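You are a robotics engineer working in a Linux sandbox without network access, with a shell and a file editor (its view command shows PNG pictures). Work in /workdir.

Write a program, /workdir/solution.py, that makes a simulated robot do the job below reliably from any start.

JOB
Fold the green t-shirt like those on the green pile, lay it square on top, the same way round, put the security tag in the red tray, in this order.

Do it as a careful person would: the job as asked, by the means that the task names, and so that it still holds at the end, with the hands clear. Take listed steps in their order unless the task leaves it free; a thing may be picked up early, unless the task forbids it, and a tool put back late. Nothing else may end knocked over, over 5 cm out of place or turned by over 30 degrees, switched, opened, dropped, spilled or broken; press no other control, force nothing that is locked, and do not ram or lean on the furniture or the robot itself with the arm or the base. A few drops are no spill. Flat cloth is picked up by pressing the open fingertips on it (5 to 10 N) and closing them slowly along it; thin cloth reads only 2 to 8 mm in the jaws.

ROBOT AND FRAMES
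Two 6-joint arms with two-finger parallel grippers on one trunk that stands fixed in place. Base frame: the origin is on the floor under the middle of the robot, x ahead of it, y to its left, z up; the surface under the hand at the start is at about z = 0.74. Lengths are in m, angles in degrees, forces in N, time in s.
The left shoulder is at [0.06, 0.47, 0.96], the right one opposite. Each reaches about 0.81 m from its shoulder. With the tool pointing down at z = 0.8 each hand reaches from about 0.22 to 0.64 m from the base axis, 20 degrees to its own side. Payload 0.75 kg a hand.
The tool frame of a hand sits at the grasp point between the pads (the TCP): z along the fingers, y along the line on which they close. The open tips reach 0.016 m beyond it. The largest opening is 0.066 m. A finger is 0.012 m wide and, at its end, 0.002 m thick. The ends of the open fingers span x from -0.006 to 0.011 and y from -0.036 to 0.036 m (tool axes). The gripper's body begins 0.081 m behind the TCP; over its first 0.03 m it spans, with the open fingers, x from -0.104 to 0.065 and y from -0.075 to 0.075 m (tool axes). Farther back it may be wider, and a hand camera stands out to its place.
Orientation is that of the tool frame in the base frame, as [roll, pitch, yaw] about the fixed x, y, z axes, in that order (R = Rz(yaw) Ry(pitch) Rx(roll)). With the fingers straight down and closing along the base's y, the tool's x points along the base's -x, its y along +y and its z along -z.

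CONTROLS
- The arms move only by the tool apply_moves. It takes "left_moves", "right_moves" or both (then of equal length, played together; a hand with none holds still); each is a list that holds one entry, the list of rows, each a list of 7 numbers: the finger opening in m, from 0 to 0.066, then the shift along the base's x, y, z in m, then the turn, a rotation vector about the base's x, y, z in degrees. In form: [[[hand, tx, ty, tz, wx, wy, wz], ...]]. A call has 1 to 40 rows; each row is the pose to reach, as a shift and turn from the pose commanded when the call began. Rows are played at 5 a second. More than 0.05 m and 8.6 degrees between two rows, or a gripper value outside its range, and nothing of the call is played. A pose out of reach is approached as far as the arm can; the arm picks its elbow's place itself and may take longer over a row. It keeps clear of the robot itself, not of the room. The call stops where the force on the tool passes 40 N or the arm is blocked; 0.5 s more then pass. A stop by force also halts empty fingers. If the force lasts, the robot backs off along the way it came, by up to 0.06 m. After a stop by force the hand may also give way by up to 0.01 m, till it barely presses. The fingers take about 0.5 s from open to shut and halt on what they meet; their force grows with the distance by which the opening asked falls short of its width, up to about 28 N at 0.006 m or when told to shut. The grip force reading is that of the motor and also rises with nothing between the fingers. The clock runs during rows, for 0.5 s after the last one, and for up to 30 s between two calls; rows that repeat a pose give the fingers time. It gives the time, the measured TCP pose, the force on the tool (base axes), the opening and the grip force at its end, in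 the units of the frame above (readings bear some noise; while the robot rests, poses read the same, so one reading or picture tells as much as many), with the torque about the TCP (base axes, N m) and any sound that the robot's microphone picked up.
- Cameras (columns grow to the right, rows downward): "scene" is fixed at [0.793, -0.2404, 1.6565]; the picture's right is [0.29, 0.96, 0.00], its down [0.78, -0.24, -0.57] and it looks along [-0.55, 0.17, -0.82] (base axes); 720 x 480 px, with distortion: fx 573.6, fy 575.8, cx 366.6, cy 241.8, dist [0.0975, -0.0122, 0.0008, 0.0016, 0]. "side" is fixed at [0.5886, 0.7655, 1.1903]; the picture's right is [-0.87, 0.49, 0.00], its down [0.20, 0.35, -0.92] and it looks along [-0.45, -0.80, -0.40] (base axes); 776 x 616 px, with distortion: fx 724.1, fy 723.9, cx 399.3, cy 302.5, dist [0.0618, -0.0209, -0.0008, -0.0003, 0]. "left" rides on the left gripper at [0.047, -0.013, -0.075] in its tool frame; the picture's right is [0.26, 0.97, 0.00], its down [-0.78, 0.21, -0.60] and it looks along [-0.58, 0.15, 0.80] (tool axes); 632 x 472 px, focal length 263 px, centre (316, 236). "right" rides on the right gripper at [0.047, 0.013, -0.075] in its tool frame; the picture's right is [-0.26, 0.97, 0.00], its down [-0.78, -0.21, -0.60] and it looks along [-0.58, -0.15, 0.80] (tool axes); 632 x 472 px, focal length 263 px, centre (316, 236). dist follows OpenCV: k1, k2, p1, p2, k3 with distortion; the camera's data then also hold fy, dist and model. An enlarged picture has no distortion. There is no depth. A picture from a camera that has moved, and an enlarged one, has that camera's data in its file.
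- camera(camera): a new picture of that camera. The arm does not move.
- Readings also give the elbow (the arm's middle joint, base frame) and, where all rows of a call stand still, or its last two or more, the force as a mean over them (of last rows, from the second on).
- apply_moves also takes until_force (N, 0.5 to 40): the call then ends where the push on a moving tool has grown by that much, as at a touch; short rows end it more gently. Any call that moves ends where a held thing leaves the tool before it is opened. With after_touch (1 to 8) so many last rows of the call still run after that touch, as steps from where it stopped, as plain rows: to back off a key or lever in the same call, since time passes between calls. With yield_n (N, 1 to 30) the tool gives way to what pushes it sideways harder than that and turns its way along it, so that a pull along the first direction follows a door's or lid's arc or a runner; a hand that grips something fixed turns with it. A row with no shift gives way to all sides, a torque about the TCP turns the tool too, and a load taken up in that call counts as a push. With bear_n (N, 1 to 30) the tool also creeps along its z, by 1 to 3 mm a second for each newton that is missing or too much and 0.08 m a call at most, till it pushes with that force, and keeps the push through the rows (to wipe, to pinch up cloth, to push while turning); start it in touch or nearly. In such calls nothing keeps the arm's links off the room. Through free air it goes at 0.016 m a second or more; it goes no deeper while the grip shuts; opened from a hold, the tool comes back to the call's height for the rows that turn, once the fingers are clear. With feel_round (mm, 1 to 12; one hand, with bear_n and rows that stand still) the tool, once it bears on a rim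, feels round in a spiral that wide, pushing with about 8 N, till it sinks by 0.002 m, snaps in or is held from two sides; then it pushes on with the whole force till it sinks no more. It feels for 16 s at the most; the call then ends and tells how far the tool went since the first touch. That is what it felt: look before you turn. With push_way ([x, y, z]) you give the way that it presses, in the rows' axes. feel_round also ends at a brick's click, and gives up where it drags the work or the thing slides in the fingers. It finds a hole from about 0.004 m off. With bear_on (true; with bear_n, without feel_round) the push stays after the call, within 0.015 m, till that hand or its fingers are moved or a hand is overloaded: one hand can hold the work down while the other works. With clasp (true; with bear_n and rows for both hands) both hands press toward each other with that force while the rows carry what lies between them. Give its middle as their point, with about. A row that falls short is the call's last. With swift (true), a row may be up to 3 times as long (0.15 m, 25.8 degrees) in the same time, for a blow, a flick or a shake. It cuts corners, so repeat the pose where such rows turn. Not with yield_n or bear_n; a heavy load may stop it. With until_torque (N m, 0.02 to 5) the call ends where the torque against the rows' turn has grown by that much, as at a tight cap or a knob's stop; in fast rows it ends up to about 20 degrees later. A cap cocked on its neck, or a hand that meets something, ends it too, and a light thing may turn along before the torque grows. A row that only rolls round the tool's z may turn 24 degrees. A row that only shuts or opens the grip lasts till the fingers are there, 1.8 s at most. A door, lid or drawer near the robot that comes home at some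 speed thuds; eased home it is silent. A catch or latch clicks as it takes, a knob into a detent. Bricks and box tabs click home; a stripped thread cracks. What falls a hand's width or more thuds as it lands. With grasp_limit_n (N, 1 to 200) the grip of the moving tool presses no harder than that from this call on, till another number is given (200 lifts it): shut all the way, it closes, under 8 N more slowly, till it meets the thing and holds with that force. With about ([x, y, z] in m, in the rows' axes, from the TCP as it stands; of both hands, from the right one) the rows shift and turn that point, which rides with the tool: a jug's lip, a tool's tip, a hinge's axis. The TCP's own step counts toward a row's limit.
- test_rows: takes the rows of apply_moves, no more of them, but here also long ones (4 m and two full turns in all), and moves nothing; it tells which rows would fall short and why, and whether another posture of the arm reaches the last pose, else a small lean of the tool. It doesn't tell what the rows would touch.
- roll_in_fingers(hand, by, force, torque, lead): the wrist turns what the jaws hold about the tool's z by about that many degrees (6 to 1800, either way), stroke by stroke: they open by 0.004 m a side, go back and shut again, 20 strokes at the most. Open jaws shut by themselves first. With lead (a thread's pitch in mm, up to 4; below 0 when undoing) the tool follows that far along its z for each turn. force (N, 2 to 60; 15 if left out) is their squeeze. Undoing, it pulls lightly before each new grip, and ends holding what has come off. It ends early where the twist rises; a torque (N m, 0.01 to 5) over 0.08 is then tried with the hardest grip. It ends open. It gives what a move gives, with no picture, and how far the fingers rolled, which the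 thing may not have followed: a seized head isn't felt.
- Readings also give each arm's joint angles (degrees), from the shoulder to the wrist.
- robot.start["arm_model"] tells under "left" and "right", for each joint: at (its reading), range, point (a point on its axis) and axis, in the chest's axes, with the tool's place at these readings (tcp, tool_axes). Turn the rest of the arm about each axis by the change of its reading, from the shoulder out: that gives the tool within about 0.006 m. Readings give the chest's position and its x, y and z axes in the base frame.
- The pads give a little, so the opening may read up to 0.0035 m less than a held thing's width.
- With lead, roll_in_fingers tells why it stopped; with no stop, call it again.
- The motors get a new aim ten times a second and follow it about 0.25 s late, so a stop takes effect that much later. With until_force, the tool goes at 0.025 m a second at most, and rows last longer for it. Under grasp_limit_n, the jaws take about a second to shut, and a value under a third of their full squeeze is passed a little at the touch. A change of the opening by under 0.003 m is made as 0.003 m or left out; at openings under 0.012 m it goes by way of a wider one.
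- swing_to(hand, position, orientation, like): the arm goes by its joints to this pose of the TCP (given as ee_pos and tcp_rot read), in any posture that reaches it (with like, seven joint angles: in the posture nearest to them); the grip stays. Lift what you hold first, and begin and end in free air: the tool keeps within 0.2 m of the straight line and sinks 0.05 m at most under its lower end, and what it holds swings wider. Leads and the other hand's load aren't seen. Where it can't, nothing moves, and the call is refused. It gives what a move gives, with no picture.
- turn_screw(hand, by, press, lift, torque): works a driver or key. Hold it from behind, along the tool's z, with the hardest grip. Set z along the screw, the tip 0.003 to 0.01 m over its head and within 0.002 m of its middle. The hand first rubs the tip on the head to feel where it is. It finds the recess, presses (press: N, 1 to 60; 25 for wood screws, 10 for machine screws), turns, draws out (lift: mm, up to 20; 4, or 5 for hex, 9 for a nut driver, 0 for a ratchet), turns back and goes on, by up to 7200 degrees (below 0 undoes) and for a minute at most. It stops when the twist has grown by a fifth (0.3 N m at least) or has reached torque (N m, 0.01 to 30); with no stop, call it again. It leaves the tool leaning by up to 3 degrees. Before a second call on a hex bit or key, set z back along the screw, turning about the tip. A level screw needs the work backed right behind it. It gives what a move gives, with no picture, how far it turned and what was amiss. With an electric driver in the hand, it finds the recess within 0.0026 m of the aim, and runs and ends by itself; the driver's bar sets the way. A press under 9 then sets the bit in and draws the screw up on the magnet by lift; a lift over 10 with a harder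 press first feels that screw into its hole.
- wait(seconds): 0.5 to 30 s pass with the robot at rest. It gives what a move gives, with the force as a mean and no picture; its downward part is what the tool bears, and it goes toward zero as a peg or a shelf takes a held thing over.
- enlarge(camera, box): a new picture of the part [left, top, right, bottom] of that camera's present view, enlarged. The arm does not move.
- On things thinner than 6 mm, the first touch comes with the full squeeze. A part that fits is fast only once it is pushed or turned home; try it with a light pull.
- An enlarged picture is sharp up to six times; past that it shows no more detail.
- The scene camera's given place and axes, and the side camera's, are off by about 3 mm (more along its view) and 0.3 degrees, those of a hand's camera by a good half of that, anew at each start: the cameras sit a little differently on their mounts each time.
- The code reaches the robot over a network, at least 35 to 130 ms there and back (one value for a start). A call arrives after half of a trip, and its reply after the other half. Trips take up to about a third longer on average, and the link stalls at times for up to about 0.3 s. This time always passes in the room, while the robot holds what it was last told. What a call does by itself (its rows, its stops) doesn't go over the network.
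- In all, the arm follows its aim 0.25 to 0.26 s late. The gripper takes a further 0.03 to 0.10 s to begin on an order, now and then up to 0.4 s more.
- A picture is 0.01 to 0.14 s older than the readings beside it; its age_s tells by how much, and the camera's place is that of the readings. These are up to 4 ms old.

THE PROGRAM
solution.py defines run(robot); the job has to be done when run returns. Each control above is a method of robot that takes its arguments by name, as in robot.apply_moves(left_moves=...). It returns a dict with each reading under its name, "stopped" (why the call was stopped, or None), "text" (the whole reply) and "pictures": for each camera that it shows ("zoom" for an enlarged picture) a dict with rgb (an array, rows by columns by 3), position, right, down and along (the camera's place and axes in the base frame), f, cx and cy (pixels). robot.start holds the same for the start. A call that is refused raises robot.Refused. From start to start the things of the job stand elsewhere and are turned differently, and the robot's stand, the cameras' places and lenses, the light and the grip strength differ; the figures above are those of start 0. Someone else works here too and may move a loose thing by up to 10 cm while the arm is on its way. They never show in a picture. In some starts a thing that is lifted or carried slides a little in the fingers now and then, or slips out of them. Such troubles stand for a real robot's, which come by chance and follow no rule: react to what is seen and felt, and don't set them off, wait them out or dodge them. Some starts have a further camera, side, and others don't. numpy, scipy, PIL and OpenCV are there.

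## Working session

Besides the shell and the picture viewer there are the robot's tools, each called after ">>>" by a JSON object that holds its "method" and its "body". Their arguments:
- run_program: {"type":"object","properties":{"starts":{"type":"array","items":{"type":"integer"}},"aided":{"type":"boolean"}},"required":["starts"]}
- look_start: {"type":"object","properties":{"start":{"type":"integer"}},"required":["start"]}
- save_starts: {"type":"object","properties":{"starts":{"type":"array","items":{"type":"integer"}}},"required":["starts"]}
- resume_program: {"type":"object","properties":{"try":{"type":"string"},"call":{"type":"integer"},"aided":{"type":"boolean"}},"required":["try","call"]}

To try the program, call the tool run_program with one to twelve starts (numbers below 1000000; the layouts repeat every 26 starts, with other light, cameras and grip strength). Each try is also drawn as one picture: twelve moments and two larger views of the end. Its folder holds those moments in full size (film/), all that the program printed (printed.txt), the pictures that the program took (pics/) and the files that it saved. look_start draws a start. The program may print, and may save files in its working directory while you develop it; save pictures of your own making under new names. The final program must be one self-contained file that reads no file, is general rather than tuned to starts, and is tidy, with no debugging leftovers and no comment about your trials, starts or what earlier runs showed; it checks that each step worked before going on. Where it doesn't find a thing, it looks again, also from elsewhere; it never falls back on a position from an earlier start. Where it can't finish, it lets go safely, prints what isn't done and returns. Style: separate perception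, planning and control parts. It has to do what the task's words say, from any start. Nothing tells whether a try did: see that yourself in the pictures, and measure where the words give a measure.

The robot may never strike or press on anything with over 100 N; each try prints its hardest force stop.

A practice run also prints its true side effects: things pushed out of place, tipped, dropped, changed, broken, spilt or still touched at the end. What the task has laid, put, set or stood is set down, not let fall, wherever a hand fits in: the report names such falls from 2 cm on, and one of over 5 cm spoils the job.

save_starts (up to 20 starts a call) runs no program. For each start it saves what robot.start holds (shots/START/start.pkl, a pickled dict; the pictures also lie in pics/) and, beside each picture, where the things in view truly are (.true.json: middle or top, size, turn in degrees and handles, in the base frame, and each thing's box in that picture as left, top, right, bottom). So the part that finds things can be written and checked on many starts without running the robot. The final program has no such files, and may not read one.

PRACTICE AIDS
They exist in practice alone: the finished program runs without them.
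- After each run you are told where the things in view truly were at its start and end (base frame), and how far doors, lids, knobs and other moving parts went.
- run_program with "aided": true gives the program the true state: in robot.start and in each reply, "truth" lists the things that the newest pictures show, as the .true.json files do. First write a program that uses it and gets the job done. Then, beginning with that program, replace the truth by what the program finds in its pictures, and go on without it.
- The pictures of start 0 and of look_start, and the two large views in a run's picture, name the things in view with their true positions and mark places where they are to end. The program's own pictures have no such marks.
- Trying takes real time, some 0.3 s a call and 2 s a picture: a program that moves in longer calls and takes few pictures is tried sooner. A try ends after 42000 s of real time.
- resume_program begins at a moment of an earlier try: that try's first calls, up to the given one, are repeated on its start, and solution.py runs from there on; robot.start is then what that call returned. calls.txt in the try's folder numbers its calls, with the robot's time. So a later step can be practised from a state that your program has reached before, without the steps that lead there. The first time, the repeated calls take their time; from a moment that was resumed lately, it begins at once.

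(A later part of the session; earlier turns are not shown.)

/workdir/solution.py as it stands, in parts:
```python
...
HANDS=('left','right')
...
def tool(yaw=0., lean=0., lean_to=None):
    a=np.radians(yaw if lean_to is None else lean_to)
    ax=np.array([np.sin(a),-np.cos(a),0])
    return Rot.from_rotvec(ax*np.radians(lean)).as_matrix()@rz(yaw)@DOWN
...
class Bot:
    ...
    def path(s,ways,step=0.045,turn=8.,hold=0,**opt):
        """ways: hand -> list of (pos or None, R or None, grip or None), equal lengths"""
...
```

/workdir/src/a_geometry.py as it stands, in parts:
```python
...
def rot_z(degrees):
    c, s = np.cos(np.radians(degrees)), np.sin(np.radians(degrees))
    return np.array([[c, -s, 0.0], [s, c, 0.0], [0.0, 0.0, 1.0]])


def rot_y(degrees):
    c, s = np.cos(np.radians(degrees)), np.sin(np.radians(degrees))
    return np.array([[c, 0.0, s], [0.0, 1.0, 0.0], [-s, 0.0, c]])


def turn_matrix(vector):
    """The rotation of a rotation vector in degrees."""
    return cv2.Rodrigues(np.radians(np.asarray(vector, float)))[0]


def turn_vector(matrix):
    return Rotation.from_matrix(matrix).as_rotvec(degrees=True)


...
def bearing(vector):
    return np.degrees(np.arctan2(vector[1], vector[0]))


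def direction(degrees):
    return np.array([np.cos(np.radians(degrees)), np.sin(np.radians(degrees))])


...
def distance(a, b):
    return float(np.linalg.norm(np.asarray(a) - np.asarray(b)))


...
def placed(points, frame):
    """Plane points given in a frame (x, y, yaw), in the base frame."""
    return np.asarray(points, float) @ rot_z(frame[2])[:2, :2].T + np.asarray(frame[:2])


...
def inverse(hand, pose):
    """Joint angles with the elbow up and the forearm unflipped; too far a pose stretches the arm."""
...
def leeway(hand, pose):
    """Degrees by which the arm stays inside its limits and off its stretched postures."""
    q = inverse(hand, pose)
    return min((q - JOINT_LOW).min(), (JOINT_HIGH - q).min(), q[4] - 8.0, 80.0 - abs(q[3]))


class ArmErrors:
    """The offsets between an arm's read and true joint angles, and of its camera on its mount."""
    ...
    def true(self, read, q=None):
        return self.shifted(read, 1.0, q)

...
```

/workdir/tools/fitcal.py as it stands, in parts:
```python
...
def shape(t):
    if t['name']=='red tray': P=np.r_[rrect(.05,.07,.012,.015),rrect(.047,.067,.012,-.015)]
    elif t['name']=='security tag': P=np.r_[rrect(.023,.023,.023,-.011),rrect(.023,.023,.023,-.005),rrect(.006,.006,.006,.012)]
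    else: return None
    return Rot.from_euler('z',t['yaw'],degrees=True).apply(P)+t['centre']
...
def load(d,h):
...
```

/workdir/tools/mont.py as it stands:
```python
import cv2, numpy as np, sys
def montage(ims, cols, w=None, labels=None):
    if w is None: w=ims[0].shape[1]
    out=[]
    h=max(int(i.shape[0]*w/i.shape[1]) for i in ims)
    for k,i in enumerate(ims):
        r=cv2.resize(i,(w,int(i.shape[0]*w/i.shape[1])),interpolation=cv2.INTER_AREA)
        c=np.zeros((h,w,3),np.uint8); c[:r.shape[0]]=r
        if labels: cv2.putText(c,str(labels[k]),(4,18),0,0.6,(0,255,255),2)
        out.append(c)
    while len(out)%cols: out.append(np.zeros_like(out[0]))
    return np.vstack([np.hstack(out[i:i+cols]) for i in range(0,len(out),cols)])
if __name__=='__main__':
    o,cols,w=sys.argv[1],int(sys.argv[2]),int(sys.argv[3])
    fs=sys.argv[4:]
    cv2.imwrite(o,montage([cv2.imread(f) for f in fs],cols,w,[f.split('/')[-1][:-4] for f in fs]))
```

```bash
cd /workdir; cat > src/b_vision.py <<'E'


# ======================================================================
# Perception: pictures and maps of the table
# ======================================================================

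UNKNOWN, PLAIN, GREEN, RED, ORANGE, BLUE, GREY = range(7)
CELL = 0.002
MAP_ORIGIN = np.array([0.08, -0.9])
MAP_SHAPE = (470, 860)


def disc(radius):
    return cv2.getStructuringElement(cv2.MORPH_ELLIPSE, (2 * int(radius) + 1,) * 2)


def grown(mask, radius):
    return cv2.dilate(mask.astype(np.uint8), disc(radius)) > 0


def opened(mask, radius):
    return cv2.morphologyEx(mask.astype(np.uint8), cv2.MORPH_OPEN, disc(radius)) > 0


def closed(mask, radius):
    return cv2.morphologyEx(mask.astype(np.uint8), cv2.MORPH_CLOSE, disc(radius)) > 0


def blobs(mask, least):
    """The connected parts of a mask with at least so many pixels, the largest first."""
    count, labels, stats, _ = cv2.connectedComponentsWithStats(mask.astype(np.uint8))
    order = sorted(range(1, count), key=lambda i: -stats[i, cv2.CC_STAT_AREA])
    return [labels == i for i in order if stats[i, cv2.CC_STAT_AREA] >= least]


def white_of(rgb):
    """The colour that the pale table has in a camera."""
    pixels = rgb[::4, ::4].reshape(-1, 3).astype(np.float32)
    pale = pixels[pixels.min(1) > 0.62 * pixels.max(1)]
    level = pale.sum(1)
    return np.median(pale[level >= np.percentile(level, 65)], axis=0)


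def colour_classes(image):
    """Classes of the pixels of an image that is scaled so that the table reads 1."""
    r, g, b = image.transpose(2, 0, 1)
    top = image.max(2)
    classes = np.full(top.shape, UNKNOWN, np.uint8)
    classes[top > 0.2] = GREY
    classes[top > 0.62] = PLAIN
    classes[(g > 1.24 * np.maximum(r, b)) & (g - np.maximum(r, b) > 0.03)] = GREEN
    classes[(b > 1.45 * r) & (b > 1.15 * g) & (b - r > 0.1)] = BLUE
    warm = (r > 1.45 * b) & (r > 1.25 * g) & (r - b > 0.15)
    classes[warm & (r > 1.5 * g)] = RED
    classes[warm & (g > 1.45 * b) & (r > 0.55)] = ORANGE
    return classes


class View:
    """A picture with the pose of its camera and the colour class of each pixel."""

    def __init__(self, name, picture, white, read=None):
        self.name, self.read = name, read
        self.given = Pose(np.array(picture["position"], float),
                          np.column_stack([picture[key] for key in ("right", "down", "along")]))
        self.pose = self.given
        self.focal = np.array([picture["f"], picture.get("fy", picture["f"])])
        self.centre = np.array([picture["cx"], picture["cy"]])
        self.dist = np.array(picture.get("dist", np.zeros(5)), float)
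        self.image = picture["rgb"].astype(np.float32) / white
        self.classes = colour_classes(cv2.GaussianBlur(self.image, (0, 0), 0.7))
        self.hidden = np.zeros(self.classes.shape, bool)

    def hide(self, mask):
        self.hidden |= mask
        self.classes[mask] = UNKNOWN

    def project(self, points, pose=None):
        """Pixel coordinates of points; those behind or far beside the camera come out negative."""
        pose = pose or self.pose
        local = (np.asarray(points) - pose.p) @ pose.R
        xy = local[..., :2] / np.maximum(local[..., 2:], 1e-3)
        r2 = (xy ** 2).sum(-1, keepdims=True)
        if self.dist.any():
            k1, k2, p1, p2 = self.dist[:4]
            xy = xy * (1 + k1 * r2 + k2 * r2 ** 2 + 2 * (xy @ [p2, p1])[..., None]) + r2 * [p2, p1]
        return np.where(r2 < 4.0, xy * self.focal + self.centre - 0.5, -99.0)

    def rays(self, pixels):
        matrix = np.array([[self.focal[0], 0, self.centre[0]], [0, self.focal[1], self.centre[1]], [0, 0, 1]])
        xy = cv2.undistortPoints(np.reshape(pixels, (-1, 1, 2)) + 0.5, matrix, self.dist)[:, 0]
        return np.column_stack([xy, np.ones(len(xy))]) @ self.pose.R.T

    def on_plane(self, pixels, z):
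        rays = self.rays(pixels)
        return (self.pose.p + rays * (z - self.pose.p[2]) / np.minimum(rays[:, 2:], -1e-3))[:, :2]

    def sample(self, layer, points, mode=cv2.INTER_NEAREST):
        """The values of a layer of this picture at a grid of points; zero outside of the picture."""
        return cv2.remap(layer, self.project(points).astype(np.float32), None, mode)


def map_points(z):
    cells = np.indices(MAP_SHAPE, np.float32).transpose(1, 2, 0)
    return np.dstack([cells * CELL + MAP_ORIGIN, np.full(MAP_SHAPE, z)]).astype(np.float32)


def points_of(mask):
    return np.argwhere(mask) * CELL + MAP_ORIGIN


def cells_of(points):
    return (np.asarray(points) - MAP_ORIGIN) / CELL


def value_at(layer, points):
    cells = np.moveaxis(cells_of(points), -1, 0)
    values = ndimage.map_coordinates(layer.astype(np.float32, copy=False), cells.reshape(2, -1),
                                     order=1, mode="nearest")
    return values.reshape(cells.shape[1:])


def region(polygon):
    mask = np.zeros(MAP_SHAPE, np.uint8)
    cv2.fillPoly(mask, [np.round(cells_of(polygon)[:, ::-1] * 16).astype(np.int32)], 1, shift=4)
    return mask > 0


def rectangle(length, width, frame=(0.0, 0.0, 0.0)):
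    return placed(np.array([[1, 1], [-1, 1], [-1, -1], [1, -1]]) * [length / 2, width / 2], frame)


def signed_distance(mask):
    """Distance to the outline of a mask in metres, negative inside."""
    inside, outside = (cv2.distanceTransform(m.astype(np.uint8), cv2.DIST_L2, 5) for m in (mask, ~mask))
    return np.where(mask, 0.5 - inside, outside - 0.5).astype(np.float32) * np.float32(CELL)


def outline_of(mask):
    contours, _ = cv2.findContours(mask.astype(np.uint8), cv2.RETR_EXTERNAL, cv2.CHAIN_APPROX_NONE)
    return max(contours, key=len)[:, 0, ::-1] * CELL + MAP_ORIGIN


def solid_map(views, colour, z):
    """Where the plane at height z is of a colour for every view that sees it, and where it is seen."""
    points = map_points(z)
    votes, against = np.zeros(MAP_SHAPE, int), np.zeros(MAP_SHAPE, int)
    for view in views:
        classes = view.sample(view.classes, points)
        votes += classes == colour
        against += classes == PLAIN
    return (votes > 0) & (against * 4 < votes + 1), votes + against > 0


def top_picture(views, z):
    """The plane at height z seen from above, each cell from the view that shows it best."""
    points = map_points(z)
    picture, best = np.zeros(MAP_SHAPE + (3,), np.float32), np.zeros(MAP_SHAPE, np.float32)
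    for view in views:
        clear = view.sample((~view.hidden).astype(np.uint8), points)
        sight = np.linalg.norm(points - view.pose.p, axis=2)
        merit = clear * view.focal[0] ** 0.5 * (view.pose.p[2] - z) ** 2 / sight ** 3
        better = merit > best
        picture[better], best[better] = view.sample(view.image, points, cv2.INTER_LINEAR)[better], merit[better]
    return picture


# ======================================================================
# Perception: the tray, the tag, and the arms' errors measured on them
# ======================================================================

TRAY_SIZE = (0.14, 0.10, 0.03)
TAG_RADIUS, TAG_HEIGHT = 0.023, 0.023
PILE_SIZE = (0.229, 0.189)
RIM = np.array([direction(angle) for angle in range(0, 360, 30)])

Sighting = namedtuple("Sighting", "view kind spot pixel directions extents")


def rounded_rectangle(length, width, radius, z):
    ring = np.array([direction(angle + 0.01) for angle in range(0, 360, 15)])
    points = ring * radius + np.sign(ring) * [length / 2 - radius, width / 2 - radius]
    return np.column_stack([points, np.full(len(points), z)])


SHAPES = {
    "tray": np.vstack([rounded_rectangle(*TRAY_SIZE[:2], 0.012, TABLE_Z + TRAY_SIZE[2]),
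                       rounded_rectangle(TRAY_SIZE[0] - 0.006, TRAY_SIZE[1] - 0.006, 0.012, TABLE_Z)]),
    "tag": np.vstack([rounded_rectangle(2 * r, 2 * r, r, TABLE_Z + z) for r, z in
                      ((0.02, 0.0), (TAG_RADIUS, 0.005), (0.006, TAG_HEIGHT))]),
}


def sighting(view, kind, blob, z, whole):
    """A blob with its place on the plane z and its extents in the directions where nothing hides it."""
    pixels = np.argwhere(blob)[:, ::-1].astype(float)
    spots = view.on_plane(pixels[::max(1, len(pixels) // 300)], z)
    spot = spots.mean(0)
    if not (0.15 < spot[0] < 1.1 and abs(spot[1]) < 0.95):
        return None, 0.0
    blocked = grown(np.pad(view.hidden | (view.classes == UNKNOWN) & ~grown(blob, 3), 1, constant_values=True), 4)
    blocked = blocked[1:-1, 1:-1]
    extents = pixels @ RIM.T
    free = np.array([not blocked[blob][extents[:, i] > extents[:, i].max() - 1].any() for i in range(len(RIM))])
    if free.sum() < (len(RIM) if whole else 5):
        return None, 0.0
    area = cv2.contourArea(cv2.convexHull(spots.astype(np.float32)))
    return Sighting(view, kind, spot, pixels.mean(0), RIM[free], extents.max(0)[free] + 0.3), area


def sightings_in(view):
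    """What looks like the tray, the tag or the orange print of a pile."""
    found = []
    for blob in blobs(closed(view.classes == RED, 2), 150)[:4]:
        seen, area = sighting(view, "tray", blob, TABLE_Z + 0.02, False)
        if 0.006 < area < 0.03:
            found.append(seen)
    dull = (view.classes == GREY) | (view.classes == UNKNOWN) & ~view.hidden
    for blob in blobs(opened(dull, 2), 40)[:25]:
        if blob.sum() < 9000 and (view.classes[grown(blob, 7) & ~grown(blob, 4)] == PLAIN).mean() > 0.9:
            core = blob & (view.image.mean(2) < (np.median(view.image[blob].mean(1)) + 0.8) / 2)
            seen, area = sighting(view, "tag", core, TABLE_Z + 0.008, True)
            if 0.0009 < area < 0.004:
                found.append(seen)
    for blob in blobs(view.classes == ORANGE, 12)[:6]:
        around = view.classes[grown(blob, 8) & ~grown(blob, 4)]
        for kind, colour in (("green print", GREEN), ("blue print", BLUE)):
            if (around == colour).mean() > 0.55:
                seen, area = sighting(view, kind, blob, TABLE_Z + 0.07, True)
                if 0.0003 < area < 0.004:
                    found.append(seen)
    return found


def agreeing(sightings, kind, within):
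    """The largest group of sightings of a kind that lie close together."""
    same = [s for s in sightings if s.kind == kind]
    return max(([s for s in same if distance(s.spot, t.spot) < within] for t in same), key=len, default=[])


def misfit(seen, state, camera):
    """Pixel errors of a sighting of a thing at (x, y, yaw), or of a print at (x, y, z)."""
    if seen.kind not in SHAPES:
        return 2.0 * (seen.view.project(state, camera) - seen.pixel)
    points = SHAPES[seen.kind] @ rot_z(state[2]).T + at(state, 0.0)
    return 0.7 * ((seen.view.project(points, camera) @ seen.directions.T).max(0) - seen.extents)


def locate(group):
    """The state of the one thing that a group of sightings shows."""
    spot = np.median([s.spot for s in group], axis=0)
    if group[0].kind not in SHAPES:
        return np.r_[spot, TABLE_Z + 0.07]
    yaws = (0.0, 60.0, 120.0) if group[0].kind == "tray" else (0.0,)
    fits = [least_squares(lambda x: np.concatenate([misfit(s, x, s.view.pose) for s in group] + [[1e-3 * (x[2] - yaw)]]),
                          np.r_[spot, yaw], loss="soft_l1", x_scale=[0.01, 0.01, 5.0]) for yaw in yaws]
    return min(fits, key=lambda fit: fit.cost).x


class Calibration:
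    """The errors of both arms and of the fixed cameras, fitted to sightings of things at rest."""

    ARM_SPREAD = np.r_[1.0, 1.0, 1.5, 4.0, 3.0, 3.0, [0.2] * 3, [0.002] * 3]
    MOUNT_SPREAD = np.r_[[0.3] * 3, [0.003] * 3]

    def __init__(self):
        self.arms = {hand: ArmErrors(hand) for hand in HANDS}
        self.mounts = {}
        self.things = {}
        self.error = np.inf

    def camera(self, view, q=None):
        if view.name in HANDS:
            return self.arms[view.name].camera(view.read, view.given, q)
        mount = self.mounts.get(view.name, np.zeros(6))
        return Pose(view.given.p + mount[3:], turn_matrix(mount[:3]) @ view.given.R)

    def fit(self, views, within):
        sightings = [s for view in views for s in sightings_in(view)]
        groups = {kind: agreeing(sightings, kind, within) for kind in ("tray", "tag", "green print", "blue print")}
        groups = {kind: group for kind, group in groups.items() if len(group) >= 2}
        if not groups:
            return
        fixed = sorted({view.name for view in views} - set(HANDS))
        joints = {view: inverse(view.name, view.read) for view in views if view.name in HANDS}
        guess = np.concatenate([locate(group) for group in groups.values()])
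        spread = np.concatenate([self.ARM_SPREAD] * 2 + [self.MOUNT_SPREAD] * len(fixed)
                                + [[0.2, 0.2, 90.0 if kind in SHAPES else 0.03] for kind in groups])
        first = len(spread) - len(guess)

        def residuals(x):
            values = x * spread
            self.arms = {hand: ArmErrors(hand, values[12 * i:12 * i + 12]) for i, hand in enumerate(HANDS)}
            self.mounts = dict(zip(fixed, values[24:first].reshape(-1, 6)))
            self.things = dict(zip(groups, (guess + values[first:]).reshape(-1, 3)))
            cameras = {view: self.camera(view, joints.get(view)) for view in views}
            errors = [misfit(s, self.things[s.kind], cameras[s.view]) for group in groups.values() for s in group]
            return np.concatenate(errors + [x])

        fit = least_squares(residuals, np.zeros(len(spread)), loss="soft_l1", ftol=1e-3, max_nfev=25)
        self.error = float(np.mean(np.abs(residuals(fit.x)[:-len(spread)])))
        for view in views:
            view.pose = self.camera(view)
E
cat > src/d_control.py <<'E'


# ======================================================================
# Control: the arms and the cameras
# ======================================================================

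Step = namedtuple("Step", "p R grip speed", defaults=(None, None, None, 0.24))
ROW_TIME = 0.2


class Arms:
    """Moves the hands to true poses and keeps track of what they were last told."""

    def __init__(self, robot, calibration):
        self.robot, self.calibration = robot, calibration
        self.state = robot.start
        self.aim = {hand: self.read(hand) for hand in HANDS}
        self.grip = {hand: OPEN for hand in HANDS}

    def read(self, hand):
        turn = Rotation.from_euler("xyz", self.state[hand + "_tcp_rot"], degrees=True)
        return Pose(np.array(self.state[hand + "_ee_pos"]), turn.as_matrix())

    def pose(self, hand):
        return self.calibration.arms[hand].true(self.read(hand))

    def goal(self, hand):
        return self.calibration.arms[hand].true(self.aim[hand])

    def tip(self, hand):
        pose = self.pose(hand)
        return pose.p + TIP * pose.R[:, 2]

    def width(self, hand):
        return self.state[hand + "_width"]

    def rows(self, steps):
        """Read-frame poses and openings, row by row, for lists of steps that the hands take together."""
        poses = {hand: self.goal(hand) for hand in steps}
        rows = {hand: [] for hand in steps}
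        for together in zip(*steps.values()):
            count, legs = 1, {}
            for hand, step in zip(steps, together):
                start = poses[hand]
                end = Pose(start.p if step.p is None else np.asarray(step.p, float),
                           start.R if step.R is None else step.R)
                turn = turn_vector(end.R @ start.R.T)
                count = max(count, distance(end.p, start.p) / (step.speed * ROW_TIME), np.linalg.norm(turn) / 7.8)
                legs[hand], poses[hand] = (start, end.p - start.p, turn), end
                if step.grip is not None:
                    self.grip[hand] = step.grip
            count = int(np.ceil(count - 1e-6))
            for hand, (start, shift, turn) in legs.items():
                for part in np.arange(1, count + 1) / count:
                    pose = Pose(start.p + shift * part, turn_matrix(turn * part) @ start.R)
                    rows[hand].append((self.calibration.arms[hand].read(pose), self.grip[hand]))
        return self.spaced(rows)

    def spaced(self, rows):
        """The same rows, with more between those that lie too far apart."""
        result = {hand: [] for hand in rows}
        last = {hand: self.aim[hand] for hand in rows}
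        for together in zip(*rows.values()):
            legs = {hand: (pose.p - last[hand].p, turn_vector(pose.R @ last[hand].R.T), grip)
                    for hand, (pose, grip) in zip(rows, together)}
            count = max(int(max(np.linalg.norm(shift) / 0.0498, np.linalg.norm(turn) / 8.5)) + 1
                        for shift, turn, _ in legs.values())
            for hand, (shift, turn, grip) in legs.items():
                result[hand] += [(Pose(last[hand].p + shift * part, turn_matrix(turn * part) @ last[hand].R), grip)
                                 for part in np.arange(1, count + 1) / count]
                last[hand] = result[hand][-1][0]
        return result

    def move(self, steps, **options):
        """Plays {hand: [Step, ...]}; returns why it stopped, or None."""
        rows = self.rows(steps)
        for first in range(0, len(next(iter(rows.values()))), 40):
            moves = {hand + "_moves": [[[float(grip), *map(float, pose.p - self.aim[hand].p),
                                         *map(float, turn_vector(pose.R @ self.aim[hand].R.T))]
                                        for pose, grip in rows[hand][first:first + 40]]] for hand in rows}
            self.state = self.robot.apply_moves(**moves, **options)
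            lost = self.state["stopped"] or "bear_n" in options
            for hand in rows:
                self.aim[hand] = rows[hand][first:first + 40][-1][0]
                self.take_up(hand, 1.0 if lost else 0.4)
            if self.state["stopped"]:
                break
        return self.state["stopped"]

    def take_up(self, hand, share):
        """Moves the pose that a hand is believed to be told toward the one that it reads."""
        aim, read = self.aim[hand], self.read(hand)
        self.aim[hand] = Pose(aim.p + share * (read.p - aim.p),
                              turn_matrix(share * turn_vector(read.R @ aim.R.T)) @ aim.R)

    def go(self, hand, *steps, **options):
        return self.move({hand: list(steps)}, **options)


class Eyes:
    """Takes pictures and gives them their true camera poses."""

    def __init__(self, robot, arms, calibration):
        self.robot, self.arms, self.calibration = robot, arms, calibration
        self.white = {name: white_of(picture["rgb"]) for name, picture in robot.start["pictures"].items()}
        self.fixed = [name for name in self.white if name not in HANDS]
        self.fingers = {}

    def view(self, name):
        picture = self.robot.camera(camera=name)["pictures"][name]
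        view = View(name, picture, self.white[name], self.arms.read(name) if name in HANDS else None)
        view.pose = self.calibration.camera(view)
        if name in self.fingers:
            view.hide(self.fingers[name])
        return view

    def learn_fingers(self, views):
        """The open fingers are what stays dark in all pictures of a hand's camera."""
        for hand in HANDS:
            own = [view for view in views if view.name == hand]
            dark = np.max([view.image.max(2) for view in own], axis=0) < 0.45
            self.fingers[hand] = grown(opened(dark, 2), 4)
            for view in own:
                view.hide(self.fingers[hand])
E
cat > src/c_plan.py <<'E'


# ======================================================================
# Planning: postures
# ======================================================================

def looking(hand, position, target, yaw):
    """The tool pose at a position that has a target in the clear part of its camera's picture."""
    sight = np.asarray(target) - position
    lean = np.degrees(np.arctan2(np.hypot(sight[0], sight[1]), -sight[2]))
    return Pose(np.asarray(position, float), tool(yaw, lean, bearing(sight)) @ rot_y(3.0))


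def survey_poses(hand):
    """Varied postures from which a hand's camera sees the table."""
    side = SIDE[hand]
    places = (((0.36, 0.16, 1.20), (0.40, 0.05), 0), ((0.30, 0.34, 1.12), (0.48, 0.15), -35),
              ((0.36, 0.52, 1.18), (0.36, 0.35), 10), ((0.54, 0.44, 1.18), (0.56, 0.35), 0),
              ((0.52, 0.26, 1.14), (0.42, 0.22), -55), ((0.44, 0.30, 1.05), (0.34, 0.30), 25),
              ((0.47, 0.17, 1.20), (0.58, 0.08), 0))
    return [looking(hand, np.array([p[0], side * p[1], p[2]]), at((t[0], side * t[1]), TABLE_Z), side * yaw)
            for p, t, yaw in places]
E
cat > tools/build.py <<'E'
import sys,glob
s=''.join(open(f).read() for f in sorted(glob.glob('/workdir/src/*.py')))
for f in sys.argv[1:]: s+='\n\n'+open(f).read()
open('/workdir/solution.py','w').write(s); compile(s,'solution.py','exec')
E
cat > tools/lib.py <<'E'
import glob,sys,pickle,json
sys.path.insert(0,'/workdir/tools')
from mont import montage
for _f in sorted(glob.glob('/workdir/src/*.py')): exec(compile(open(_f).read(),_f,'exec'))
np.set_printoptions(precision=3,suppress=True,linewidth=200)
def bgr(img): return np.clip(img[:,:,::-1]*225,0,255).astype(np.uint8)
def upright(m): return np.ascontiguousarray(m[::-1,::-1])   # robot at the bottom, its left on the left
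def px(p): c=cells_of(p); return (int(round(MAP_SHAPE[1]-1-c[1])),int(round(MAP_SHAPE[0]-1-c[0])))
E
cat > dev/e3.py <<'E'
import pickle
def run(robot):
    cal=Calibration(); arms=Arms(robot,cal); T={}; rec=[]
    for L,R in zip(survey_poses('left'),survey_poses('right')):
        arms.move({'left':[Step(L.p,L.R,OPEN)],'right':[Step(R.p,R.R,OPEN)]})
        for n in HANDS+((('scene','side') if 'side' in robot.start['pictures'] else ('scene',)) if len(rec)==4 else ()):
            r=robot.camera(camera=n); rec.append((n,r['pictures'][n],tuple(arms.read(n)) if n in HANDS else None))
            for t in r['truth']:
                if 'centre' in t and (t['name']!='folded green t-shirt' or t['centre'][2]>0.79): T[t['name']]=t
    pickle.dump((rec,T),open('survey.pkl','wb'))
E
python3 - <<'E'
exec(open('/workdir/tools/lib.py').read())
for h in HANDS:
    for P in survey_poses(h): print(h,inverse(h,P).round(),round(leeway(h,P)))
E
python3 tools/build.py dev/e3.py
```

```text
left [-42.  17.  40.  -9. 113. -46.] 9
left [-17. -34. 115. -16.  72.  19.] 50
left [ 22.  -1.  71. -22. 120.   3.] 2
left [  1.  38.  11. -15. 130.  -8.] -8
left [-21.  45.  11. -12. 137.  26.] -15
left [-20.  25.  59.  -9. 115. -48.] 7
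left [-35.  35.  11.  -3. 119. -37.] -3
right [ 42.  17.  40.   9. 113.  46.] 9
right [ 17. -34. 115.  16.  72. -19.] 50
right [-22.  -1.  71.  22. 120.  -3.] 2
right [ -1.  38.  11.  15. 130.   8.] -8
right [ 21.  45.  11.  12. 137. -26.] -15
right [ 20.  25.  59.   9. 115.  48.] 7
right [ 35.  35.  11.   3. 119.  37.] -3
```

```bash
cd /workdir; python3 - <<'E'
import re
s=open('src/c_plan.py').read()
a=s.index("    places = ("); b=s.index("    return [looking")
s=s[:a]+"""    places = (((0.34, 0.16, 1.17), (0.42, 0.05), 0), ((0.30, 0.34, 1.12), (0.48, 0.15), -35),
              ((0.34, 0.52, 1.15), (0.38, 0.35), 10), ((0.52, 0.46, 1.12), (0.60, 0.42), 0),
              ((0.50, 0.26, 1.06), (0.47, 0.28), -45), ((0.40, 0.30, 1.05), (0.38, 0.12), 25),
              ((0.45, 0.17, 1.15), (0.62, 0.08), 0))
"""+s[b:]
open('src/c_plan.py','w').write(s)
exec(open('/workdir/tools/lib.py').read())
for h in HANDS[:1]:
    for P in survey_poses(h): print(h,inverse(h,P).round(),round(leeway(h,P)))
E
python3 tools/build.py dev/e3.py
```

```text
left [-46.   5.  64.  -5.  96. -46.] 26
left [-17. -34. 115. -16.  72.  19.] 50
left [ 25. -10.  87. -23. 110.   9.] 12
left [ 1. 16. 57. -6. 98.  0.] 24
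left [-26.  40.  29.   2. 120.  20.] 2
left [-10.   2.  96. -32.  84. -31.] 38
left [-39.  14.  56.   3.  87. -38.] 35
```

>>> {"method": "run_program", "body": {"starts": [0,3,6,8,12,15,16,17,18,20,23,4], "aided": true}}

```text
start 0: the program ran to its end; ended at 14 s after 23 calls; force stops 0; side effects: none; picture: runs/006_start0/film.png
truly, at the start (base frame, m): green t-shirt middle [0.485, 0.009, 0.768], its own corners (two of the hem, then the upper outer ends) [[0.538, -0.048, 0.742], [0.448, -0.013, 0.741], [0.547, 0.069, 0.741], [0.531, 0.026, 0.777]], the middle of its top edge [0.521, 0.035, 0.769], 22% lying open; security tag middle [0.309, -0.448, 0.751], turned 12.0 degrees; red tray top [0.339, 0.314, 0.744], turned 105.0 degrees; red tray middle [0.339, 0.314, 0.755], turned -75.0 degrees; folded green t-shirt middle [0.516, -0.397, 0.792], turned -78.0 degrees
truly, at the end (base frame, m): green t-shirt middle [0.485, 0.009, 0.768], its own corners (two of the hem, then the upper outer ends) [[0.538, -0.048, 0.742], [0.448, -0.013, 0.741], [0.547, 0.069, 0.741], [0.531, 0.026, 0.777]], the middle of its top edge [0.521, 0.035, 0.769], 22% lying open; security tag middle [0.309, -0.448, 0.751], turned 12.0 degrees; red tray top [0.339, 0.314, 0.744], turned 105.0 degrees; folded green t-shirt middle [0.516, -0.397, 0.792], turned -78.0 degrees; red tray middle [0.339, 0.314, 0.755], turned -75.0 degrees; folded green t-shirt middle [0.523, -0.399, 0.771], turned -77.0 degrees

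start 3: the program ran to its end; ended at 15 s after 23 calls; force stops 0; side effects: none; picture: runs/006_start3/film.png
truly, at the start (base frame, m): green t-shirt middle [0.411, -0.118, 0.768], its own corners (two of the hem, then the upper outer ends) [[0.479, -0.155, 0.742], [0.383, -0.15, 0.741], [0.453, -0.041, 0.741], [0.45, -0.087, 0.776]], the middle of its top edge [0.438, -0.082, 0.769], 22% lying open; security tag middle [0.325, -0.407, 0.751], turned 148.0 degrees; red tray top [0.354, 0.108, 0.744], turned 69.0 degrees; red tray middle [0.354, 0.108, 0.755], turned -111.0 degrees; folded green t-shirt middle [0.504, -0.589, 0.792], turned -76.0 degrees
truly, at the end (base frame, m): green t-shirt middle [0.411, -0.118, 0.768], its own corners (two of the hem, then the upper outer ends) [[0.479, -0.155, 0.742], [0.383, -0.15, 0.741], [0.453, -0.041, 0.741], [0.45, -0.087, 0.776]], the middle of its top edge [0.438, -0.082, 0.769], 22% lying open; security tag middle [0.325, -0.407, 0.751], turned 148.0 degrees; red tray top [0.354, 0.108, 0.744], turned 69.0 degrees; red tray middle [0.354, 0.108, 0.755], turned -111.0 degrees

start 6: the program ran to its end; ended at 17 s after 23 calls; force stops 0; side effects: none; picture: runs/006_start6/film.png
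truly, at the start (base frame, m): green t-shirt middle [0.47, 0.168, 0.768], its own corners (two of the hem, then the upper outer ends) [[0.502, 0.097, 0.742], [0.428, 0.158, 0.741], [0.548, 0.205, 0.741], [0.52, 0.169, 0.776]], the middle of its top edge [0.512, 0.18, 0.769], 22% lying open; security tag middle [0.277, -0.376, 0.751], turned -47.0 degrees; red tray top [0.494, 0.425, 0.744], turned 79.0 degrees; folded green t-shirt middle [0.559, -0.206, 0.792], turned -71.0 degrees; folded green t-shirt middle [0.565, -0.213, 0.771], turned -70.0 degrees; folded green t-shirt middle [0.569, -0.203, 0.75], turned -72.0 degrees
truly, at the end (base frame, m): green t-shirt middle [0.47, 0.168, 0.768], its own corners (two of the hem, then the upper outer ends) [[0.502, 0.097, 0.742], [0.428, 0.158, 0.741], [0.548, 0.205, 0.741], [0.52, 0.169, 0.776]], the middle of its top edge [0.512, 0.18, 0.769], 22% lying open; security tag middle [0.277, -0.376, 0.751], turned -47.0 degrees; red tray top [0.494, 0.425, 0.744], turned 79.0 degrees; folded green t-shirt middle [0.559, -0.206, 0.792], turned -71.0 degrees; folded green t-shirt middle [0.565, -0.213, 0.771], turned -70.0 degrees; folded green t-shirt middle [0.569, -0.203, 0.75], turned -72.0 degrees

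start 8: the program ran to its end; ended at 15 s after 23 calls; force stops 0; side effects: none; picture: runs/006_start8/film.png
truly, at the start (base frame, m): green t-shirt middle [0.489, 0.224, 0.768], its own corners (two of the hem, then the upper outer ends) [[0.527, 0.156, 0.742], [0.449, 0.212, 0.741], [0.565, 0.268, 0.741], [0.539, 0.23, 0.776]], the middle of its top edge [0.531, 0.24, 0.769], 22% lying open; security tag middle [0.478, -0.378, 0.751], turned -50.0 degrees; red tray top [0.498, 0.406, 0.744], turned 112.0 degrees; folded green t-shirt middle [0.531, -0.17, 0.792], turned -99.0 degrees; folded green t-shirt middle [0.533, -0.183, 0.771], turned -98.0 degrees; folded green t-shirt middle [0.539, -0.179, 0.75], turned -100.0 degrees; red tray middle [0.498, 0.406, 0.755], turned -68.0 degrees
truly, at the end (base frame, m): green t-shirt middle [0.489, 0.224, 0.768], its own corners (two of the hem, then the upper outer ends) [[0.527, 0.156, 0.742], [0.449, 0.212, 0.741], [0.565, 0.268, 0.741], [0.539, 0.23, 0.776]], the middle of its top edge [0.531, 0.24, 0.769], 22% lying open; security tag middle [0.478, -0.378, 0.751], turned -50.0 degrees; red tray top [0.498, 0.406, 0.744], turned 112.0 degrees; folded green t-shirt middle [0.531, -0.17, 0.792], turned -99.0 degrees; folded green t-shirt middle [0.533, -0.183, 0.771], turned -98.0 degrees; folded green t-shirt middle [0.539, -0.179, 0.75], turned -100.0 degrees

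start 12: the program ran to its end; ended at 15 s after 23 calls; force stops 0; side effects: none; picture: runs/006_start12/film.png
truly, at the start (base frame, m): green t-shirt middle [0.549, 0.164, 0.768], its own corners (two of the hem, then the upper outer ends) [[0.62, 0.132, 0.742], [0.524, 0.13, 0.741], [0.584, 0.244, 0.741], [0.586, 0.198, 0.776]], the middle of its top edge [0.573, 0.202, 0.769], 22% lying open; security tag middle [0.458, -0.169, 0.751], turned 29.0 degrees; red tray top [0.464, 0.42, 0.744], turned 76.0 degrees; red tray middle [0.464, 0.42, 0.755], turned -104.0 degrees; folded green t-shirt middle [0.554, -0.339, 0.792], turned -72.0 degrees; folded green t-shirt middle [0.56, -0.345, 0.771], turned -71.0 degrees; folded green t-shirt middle [0.563, -0.335, 0.75], turned -74.0 degrees
truly, at the end (base frame, m): green t-shirt middle [0.549, 0.164, 0.768], its own corners (two of the hem, then the upper outer ends) [[0.62, 0.132, 0.742], [0.524, 0.13, 0.741], [0.584, 0.244, 0.741], [0.586, 0.198, 0.776]], the middle of its top edge [0.573, 0.202, 0.769], 22% lying open; security tag middle [0.458, -0.169, 0.751], turned 29.0 degrees; red tray top [0.464, 0.42, 0.744], turned 76.0 degrees; folded green t-shirt middle [0.554, -0.339, 0.792], turned -72.0 degrees; folded green t-shirt middle [0.56, -0.345, 0.771], turned -71.0 degrees; folded green t-shirt middle [0.563, -0.335, 0.75], turned -74.0 degrees

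start 15: the program ran to its end; ended at 16 s after 23 calls; force stops 0; side effects: none; picture: runs/006_start15/film.png
truly, at the start (base frame, m): green t-shirt middle [0.604, -0.102, 0.768], its own corners (two of the hem, then the upper outer ends) [[0.662, -0.154, 0.742], [0.569, -0.127, 0.741], [0.662, -0.036, 0.741], [0.649, -0.081, 0.776]], the middle of its top edge [0.638, -0.073, 0.769], 22% lying open; security tag middle [0.505, -0.375, 0.751], turned -74.0 degrees; red tray top [0.475, 0.246, 0.744], turned 72.0 degrees; red tray middle [0.475, 0.246, 0.755], turned -108.0 degrees
truly, at the end (base frame, m): green t-shirt middle [0.604, -0.102, 0.768], its own corners (two of the hem, then the upper outer ends) [[0.662, -0.154, 0.742], [0.569, -0.127, 0.741], [0.662, -0.036, 0.741], [0.649, -0.081, 0.776]], the middle of its top edge [0.638, -0.073, 0.769], 22% lying open; security tag middle [0.505, -0.375, 0.751], turned -74.0 degrees; red tray top [0.475, 0.246, 0.744], turned 72.0 degrees; red tray middle [0.475, 0.246, 0.755], turned -108.0 degrees

start 16: the program ran to its end; ended at 15 s after 23 calls; force stops 0; side effects: none; picture: runs/006_start16/film.png
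truly, at the start (base frame, m): green t-shirt middle [0.461, 0.154, 0.768], its own corners (two of the hem, then the upper outer ends) [[0.509, 0.093, 0.742], [0.423, 0.135, 0.741], [0.528, 0.209, 0.741], [0.509, 0.167, 0.777]], the middle of its top edge [0.499, 0.176, 0.769], 22% lying open; security tag middle [0.35, -0.375, 0.751], turned 173.0 degrees; red tray top [0.382, 0.363, 0.744], turned 63.0 degrees; red tray middle [0.382, 0.363, 0.755], turned -117.0 degrees; folded green t-shirt middle [0.422, -0.182, 0.792], turned -101.0 degrees; folded green t-shirt middle [0.424, -0.197, 0.771], turned -100.0 degrees; folded green t-shirt middle [0.43, -0.19, 0.75], turned -103.0 degrees
truly, at the end (base frame, m): green t-shirt middle [0.461, 0.154, 0.768], its own corners (two of the hem, then the upper outer ends) [[0.509, 0.093, 0.742], [0.423, 0.135, 0.741], [0.528, 0.209, 0.741], [0.509, 0.167, 0.777]], the middle of its top edge [0.499, 0.176, 0.769], 22% lying open; security tag middle [0.35, -0.375, 0.751], turned 173.0 degrees; red tray top [0.382, 0.363, 0.744], turned 63.0 degrees; folded green t-shirt middle [0.422, -0.182, 0.792], turned -101.0 degrees; folded green t-shirt middle [0.424, -0.197, 0.771], turned -100.0 degrees; folded green t-shirt middle [0.43, -0.19, 0.75], turned -103.0 degrees

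start 17: the program ran to its end; ended at 15 s after 23 calls; force stops 0; side effects: none; picture: runs/006_start17/film.png
truly, at the start (base frame, m): green t-shirt middle [0.553, -0.184, 0.768], its own corners (two of the hem, then the upper outer ends) [[0.581, -0.257, 0.742], [0.511, -0.191, 0.741], [0.634, -0.152, 0.741], [0.603, -0.185, 0.777]], the middle of its top edge [0.597, -0.174, 0.769], 22% lying open; security tag middle [0.327, -0.4, 0.751], turned 85.0 degrees; red tray top [0.412, 0.147, 0.744], turned 61.0 degrees; red tray middle [0.412, 0.147, 0.755], turned -119.0 degrees; folded green t-shirt middle [0.587, -0.642, 0.792], turned -73.0 degrees
truly, at the end (base frame, m): green t-shirt middle [0.553, -0.184, 0.768], its own corners (two of the hem, then the upper outer ends) [[0.581, -0.257, 0.742], [0.511, -0.191, 0.741], [0.634, -0.152, 0.741], [0.603, -0.185, 0.777]], the middle of its top edge [0.597, -0.174, 0.769], 22% lying open; security tag middle [0.327, -0.4, 0.751], turned 85.0 degrees; red tray top [0.412, 0.147, 0.744], turned 61.0 degrees; red tray middle [0.412, 0.147, 0.755], turned -119.0 degrees

start 18: the program ran to its end; ended at 15 s after 23 calls; force stops 0; side effects: none; picture: runs/006_start18/film.png
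truly, at the start (base frame, m): green t-shirt middle [0.373, 0.032, 0.768], its own corners (two of the hem, then the upper outer ends) [[0.418, -0.032, 0.742], [0.334, 0.016, 0.741], [0.444, 0.083, 0.741], [0.422, 0.043, 0.777]], the middle of its top edge [0.413, 0.053, 0.769], 22% lying open; security tag middle [0.314, -0.277, 0.751], turned 151.0 degrees; red tray top [0.454, 0.27, 0.744], turned 51.0 degrees; red tray middle [0.454, 0.27, 0.755], turned -129.0 degrees; folded green t-shirt middle [0.395, -0.454, 0.792], turned -84.0 degrees; folded green t-shirt middle [0.401, -0.455, 0.771], turned -83.0 degrees; folded green t-shirt middle [0.406, -0.45, 0.75], turned -85.0 degrees
truly, at the end (base frame, m): green t-shirt middle [0.373, 0.032, 0.768], its own corners (two of the hem, then the upper outer ends) [[0.418, -0.032, 0.742], [0.334, 0.016, 0.741], [0.444, 0.083, 0.741], [0.422, 0.043, 0.777]], the middle of its top edge [0.413, 0.053, 0.769], 22% lying open; security tag middle [0.314, -0.277, 0.751], turned 151.0 degrees; red tray top [0.454, 0.27, 0.744], turned 51.0 degrees; red tray middle [0.454, 0.27, 0.755], turned -129.0 degrees

start 20: the program ran to its end; ended at 14 s after 23 calls; force stops 0; side effects: none; picture: runs/006_start20/film.png
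truly, at the start (base frame, m): green t-shirt middle [0.509, 0.153, 0.768], its own corners (two of the hem, then the upper outer ends) [[0.574, 0.109, 0.742], [0.479, 0.124, 0.741], [0.557, 0.226, 0.741], [0.551, 0.18, 0.776]], the middle of its top edge [0.539, 0.186, 0.769], 22% lying open; security tag middle [0.408, -0.153, 0.751], turned 160.0 degrees; red tray top [0.377, 0.383, 0.744], turned 60.0 degrees; red tray middle [0.377, 0.383, 0.755], turned -120.0 degrees; folded green t-shirt middle [0.633, -0.2, 0.792], turned -98.0 degrees; folded green t-shirt middle [0.635, -0.213, 0.771], turned -97.0 degrees; folded green t-shirt middle [0.641, -0.21, 0.75], turned -100.0 degrees
truly, at the end (base frame, m): green t-shirt middle [0.509, 0.153, 0.768], its own corners (two of the hem, then the upper outer ends) [[0.574, 0.109, 0.742], [0.479, 0.124, 0.741], [0.557, 0.226, 0.741], [0.551, 0.18, 0.776]], the middle of its top edge [0.539, 0.186, 0.769], 22% lying open; security tag middle [0.408, -0.153, 0.751], turned 160.0 degrees; red tray top [0.377, 0.383, 0.744], turned 60.0 degrees; folded green t-shirt middle [0.633, -0.2, 0.792], turned -98.0 degrees; folded green t-shirt middle [0.635, -0.213, 0.771], turned -97.0 degrees; folded green t-shirt middle [0.641, -0.21, 0.75], turned -100.0 degrees

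start 23: the program ran to its end; ended at 17 s after 23 calls; force stops 0; side effects: none; picture: runs/006_start23/film.png
truly, at the start (base frame, m): green t-shirt middle [0.485, -0.194, 0.768], its own corners (two of the hem, then the upper outer ends) [[0.526, -0.26, 0.742], [0.445, -0.209, 0.741], [0.558, -0.147, 0.741], [0.534, -0.186, 0.776]], the middle of its top edge [0.525, -0.176, 0.769], 22% lying open; security tag middle [0.296, -0.434, 0.751], turned 156.0 degrees; red tray top [0.353, 0.057, 0.744], turned 73.0 degrees; red tray middle [0.353, 0.057, 0.755], turned -107.0 degrees; folded green t-shirt middle [0.541, -0.501, 0.792], turned -98.0 degrees; folded green t-shirt middle [0.543, -0.513, 0.771], turned -97.0 degrees; folded green t-shirt middle [0.549, -0.51, 0.75], turned -100.0 degrees
truly, at the end (base frame, m): green t-shirt middle [0.485, -0.194, 0.768], its own corners (two of the hem, then the upper outer ends) [[0.526, -0.26, 0.742], [0.445, -0.209, 0.741], [0.558, -0.147, 0.741], [0.534, -0.186, 0.776]], the middle of its top edge [0.525, -0.176, 0.769], 22% lying open; security tag middle [0.296, -0.434, 0.751], turned 156.0 degrees; red tray top [0.353, 0.057, 0.744], turned 73.0 degrees; red tray middle [0.353, 0.057, 0.755], turned -107.0 degrees

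start 4: the program ran to its end; ended at 17 s after 23 calls; force stops 0; side effects: none; picture: runs/006_start4/film.png
truly, at the start (base frame, m): green t-shirt middle [0.431, -0.163, 0.768], its own corners (two of the hem, then the upper outer ends) [[0.469, -0.231, 0.742], [0.391, -0.175, 0.741], [0.507, -0.12, 0.741], [0.481, -0.157, 0.777]], the middle of its top edge [0.473, -0.147, 0.769], 22% lying open; security tag middle [0.274, -0.598, 0.751], turned 174.0 degrees; red tray top [0.476, 0.201, 0.744], turned 64.0 degrees; folded green t-shirt middle [0.489, -0.501, 0.792], turned -76.0 degrees; folded green t-shirt middle [0.495, -0.504, 0.771], turned -75.0 degrees; folded green t-shirt middle [0.499, -0.495, 0.75], turned -77.0 degrees; red tray middle [0.476, 0.201, 0.755], turned -116.0 degrees
truly, at the end (base frame, m): green t-shirt middle [0.431, -0.163, 0.768], its own corners (two of the hem, then the upper outer ends) [[0.469, -0.231, 0.742], [0.391, -0.175, 0.741], [0.507, -0.12, 0.741], [0.481, -0.157, 0.777]], the middle of its top edge [0.473, -0.147, 0.769], 22% lying open; security tag middle [0.274, -0.598, 0.751], turned 174.0 degrees; red tray top [0.476, 0.201, 0.744], turned 64.0 degrees; red tray middle [0.476, 0.201, 0.755], turned -116.0 degrees
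```

```bash
cd /workdir; cat >> tools/lib.py <<'E'
class _R:
    def __init__(s,start): s.start=start
def load_survey(d):
    rec,T=pickle.load(open(d+'/survey.pkl','rb')); st=int(d.split('start')[-1]); s0=pickle.load(open(f'/workdir/shots/{st%26}/start.pkl','rb'))
    cal=Calibration(); eyes=Eyes(_R(s0),None,cal)
    views=[View(n,p,eyes.white[n],Pose(*r) if r else None) for n,p,r in rec]
    eyes.learn_fingers(views); return views,cal,eyes,T
E
cat > /tmp/t.py <<'E'
exec(open('/workdir/tools/lib.py').read())
import time
ims=[];lab=[]
for d in sorted(glob.glob('runs/006_*')):
    views,cal,eyes,T=load_survey(d); t=time.time()
    cal.fit(views,0.08); e1=cal.error; cal.fit(views,0.025)
    th=cal.things; tr=T['red tray']; tg=T['security tag']
    S=[s for v in views for s in sightings_in(v)]
    print(d[9:],f'{e1:.2f} {cal.error:.2f} {time.time()-t:.1f}s',[sum(s.kind==k for s in S) for k in ('tray','tag','green print','blue print')],'tray',(th['tray'][:2]-tr['centre'][:2])*1000,round((th['tray'][2]-tr['yaw'])%180-90,1),'tag',(th['tag'][:2]-tg['centre'][:2])*1000,th.get('green print'),cal.arms['left'].values[:6].round(1),cal.arms['right'].values[:6].round(1))
    im=upright(bgr(top_picture([v for v in views if v.name in HANDS],TABLE_Z))).copy()
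    for h in HANDS: cv2.circle(im,px(SHOULDER[h][:2]),350,(255,0,255),1)
    for x in np.arange(0.2,1,0.2): cv2.line(im,px((x,-0.9)),px((x,-0.8)),(0,0,255),2)
    ims.append(im); lab.append(d[9:])
cv2.imwrite('view/a.png',montage(ims,3,640,lab))
E
python3 /tmp/t.py
```

```text
start0 2.77 0.65 6.9s [7, 11, 6, 1] tray [-1.852  1.022] 0.3 tag [-5.485 -0.11 ] [ 0.469 -0.4    0.788] [ 0.4 -0.3 -0.7 -2.1  0.3  0.6] [-0.8 -0.3 -0.1  5.5  1.6 -0.5]
start12 0.27 0.27 6.5s [10, 14, 7, 1] tray [-2.704 -1.203] -0.9 tag [-2.244 -1.234] [ 0.508 -0.351  0.795] [ 0.8  0.  -0.3 -2.3  1.4  0.7] [ 0.7  0.1  0.1 -2.5  0.5 -1.2]
start15 0.33 0.33 6.9s [12, 18, 5, 0] tray [-0.358 -0.061] -0.8 tag [-4.546 -1.25 ] [ 0.547 -0.561  0.797] [-0.1  0.1 -0.   0.4  0.   4.4] [-0.5 -0.5  0.2 -0.   2.1  0.7]
start16 0.75 0.96 6.9s [7, 10, 8, 1] tray [2.233 1.444] -0.2 tag [-0.188 -0.669] [ 0.378 -0.171  0.798] [ 0.1 -0.2  0.1  0.1 -1.  -2.3] [-0.8 -0.5 -0.8  1.4  2.6  2.2]
start17 0.50 0.50 4.4s [9, 7, 1, 1] tray [1.138 0.455] -0.9 tag [ 2.204 -1.203] None [-0.6 -0.   0.   1.5 -0.6  1. ] [-0.3 -0.7  0.4 -0.5 -0.4  2.4]
start18 0.44 0.34 6.9s [12, 9, 2, 1] tray [-4.504  2.378] 0.9 tag [-3.785  0.346] [ 0.347 -0.455  0.797] [ 0.6 -0.  -0.  -0.7  1.5 -3.5] [-0.4 -0.5  0.3  1.3  1.1 -2.2]
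start20 8.49 0.33 4.5s [7, 12, 8, 1] tray [-3.537  2.088] -0.6 tag [1.365 3.125] [ 0.591 -0.188  0.797] [0. 0. 0. 0. 0. 0.] [-0.2 -0.1 -0.2  1.8 -0.6 -1. ]
start23 0.31 0.41 6.5s [10, 9, 4, 1] tray [-1.122 -0.783] -0.2 tag [ 1.053 -1.921] [ 0.497 -0.492  0.799] [-0.6 -0.2 -0.1  2.2  0.5  1.6] [-0.1 -0.1 -0.2  1.  -0.1  0.5]
start3 0.32 0.47 4.5s [9, 9, 0, 0] tray [ 0.528 -1.896] -0.1 tag [ 2.553 -1.404] None [ 1.2 -0.2 -0.5 -4.1  0.5 -1.4] [-0.5  0.   0.   1.7 -1.1 -2.2]
start4 4.28 0.40 7.6s [12, 12, 5, 1] tray [1.6   0.613] -0.3 tag [-0.762 -3.832] [ 0.446 -0.514  0.795] [ 1.8  0.1 -0.1 -4.1 -0.2  2.8] [-0.4 -0.5  0.3  0.1  0.8 -0.3]
start6 0.49 0.38 7.7s [12, 10, 8, 1] tray [ 6.253 -4.849] -0.5 tag [ 1.497 -0.046] [ 0.519 -0.22   0.796] [ 0.8  0.1 -0.7 -3.6 -1.3  0.6] [-0.5 -0.2 -0.5  0.9  1.3 -0.4]
start8 0.45 0.41 7.2s [11, 11, 6, 0] tray [3.138 2.314] 0.1 tag [ 2.295 -0.84 ] [ 0.489 -0.161  0.795] [-1.3  0.2 -0.6  3.6 -1.  -0.7] [ 0.2 -0.4  0.4 -1.  -0.9 -1.7]
```

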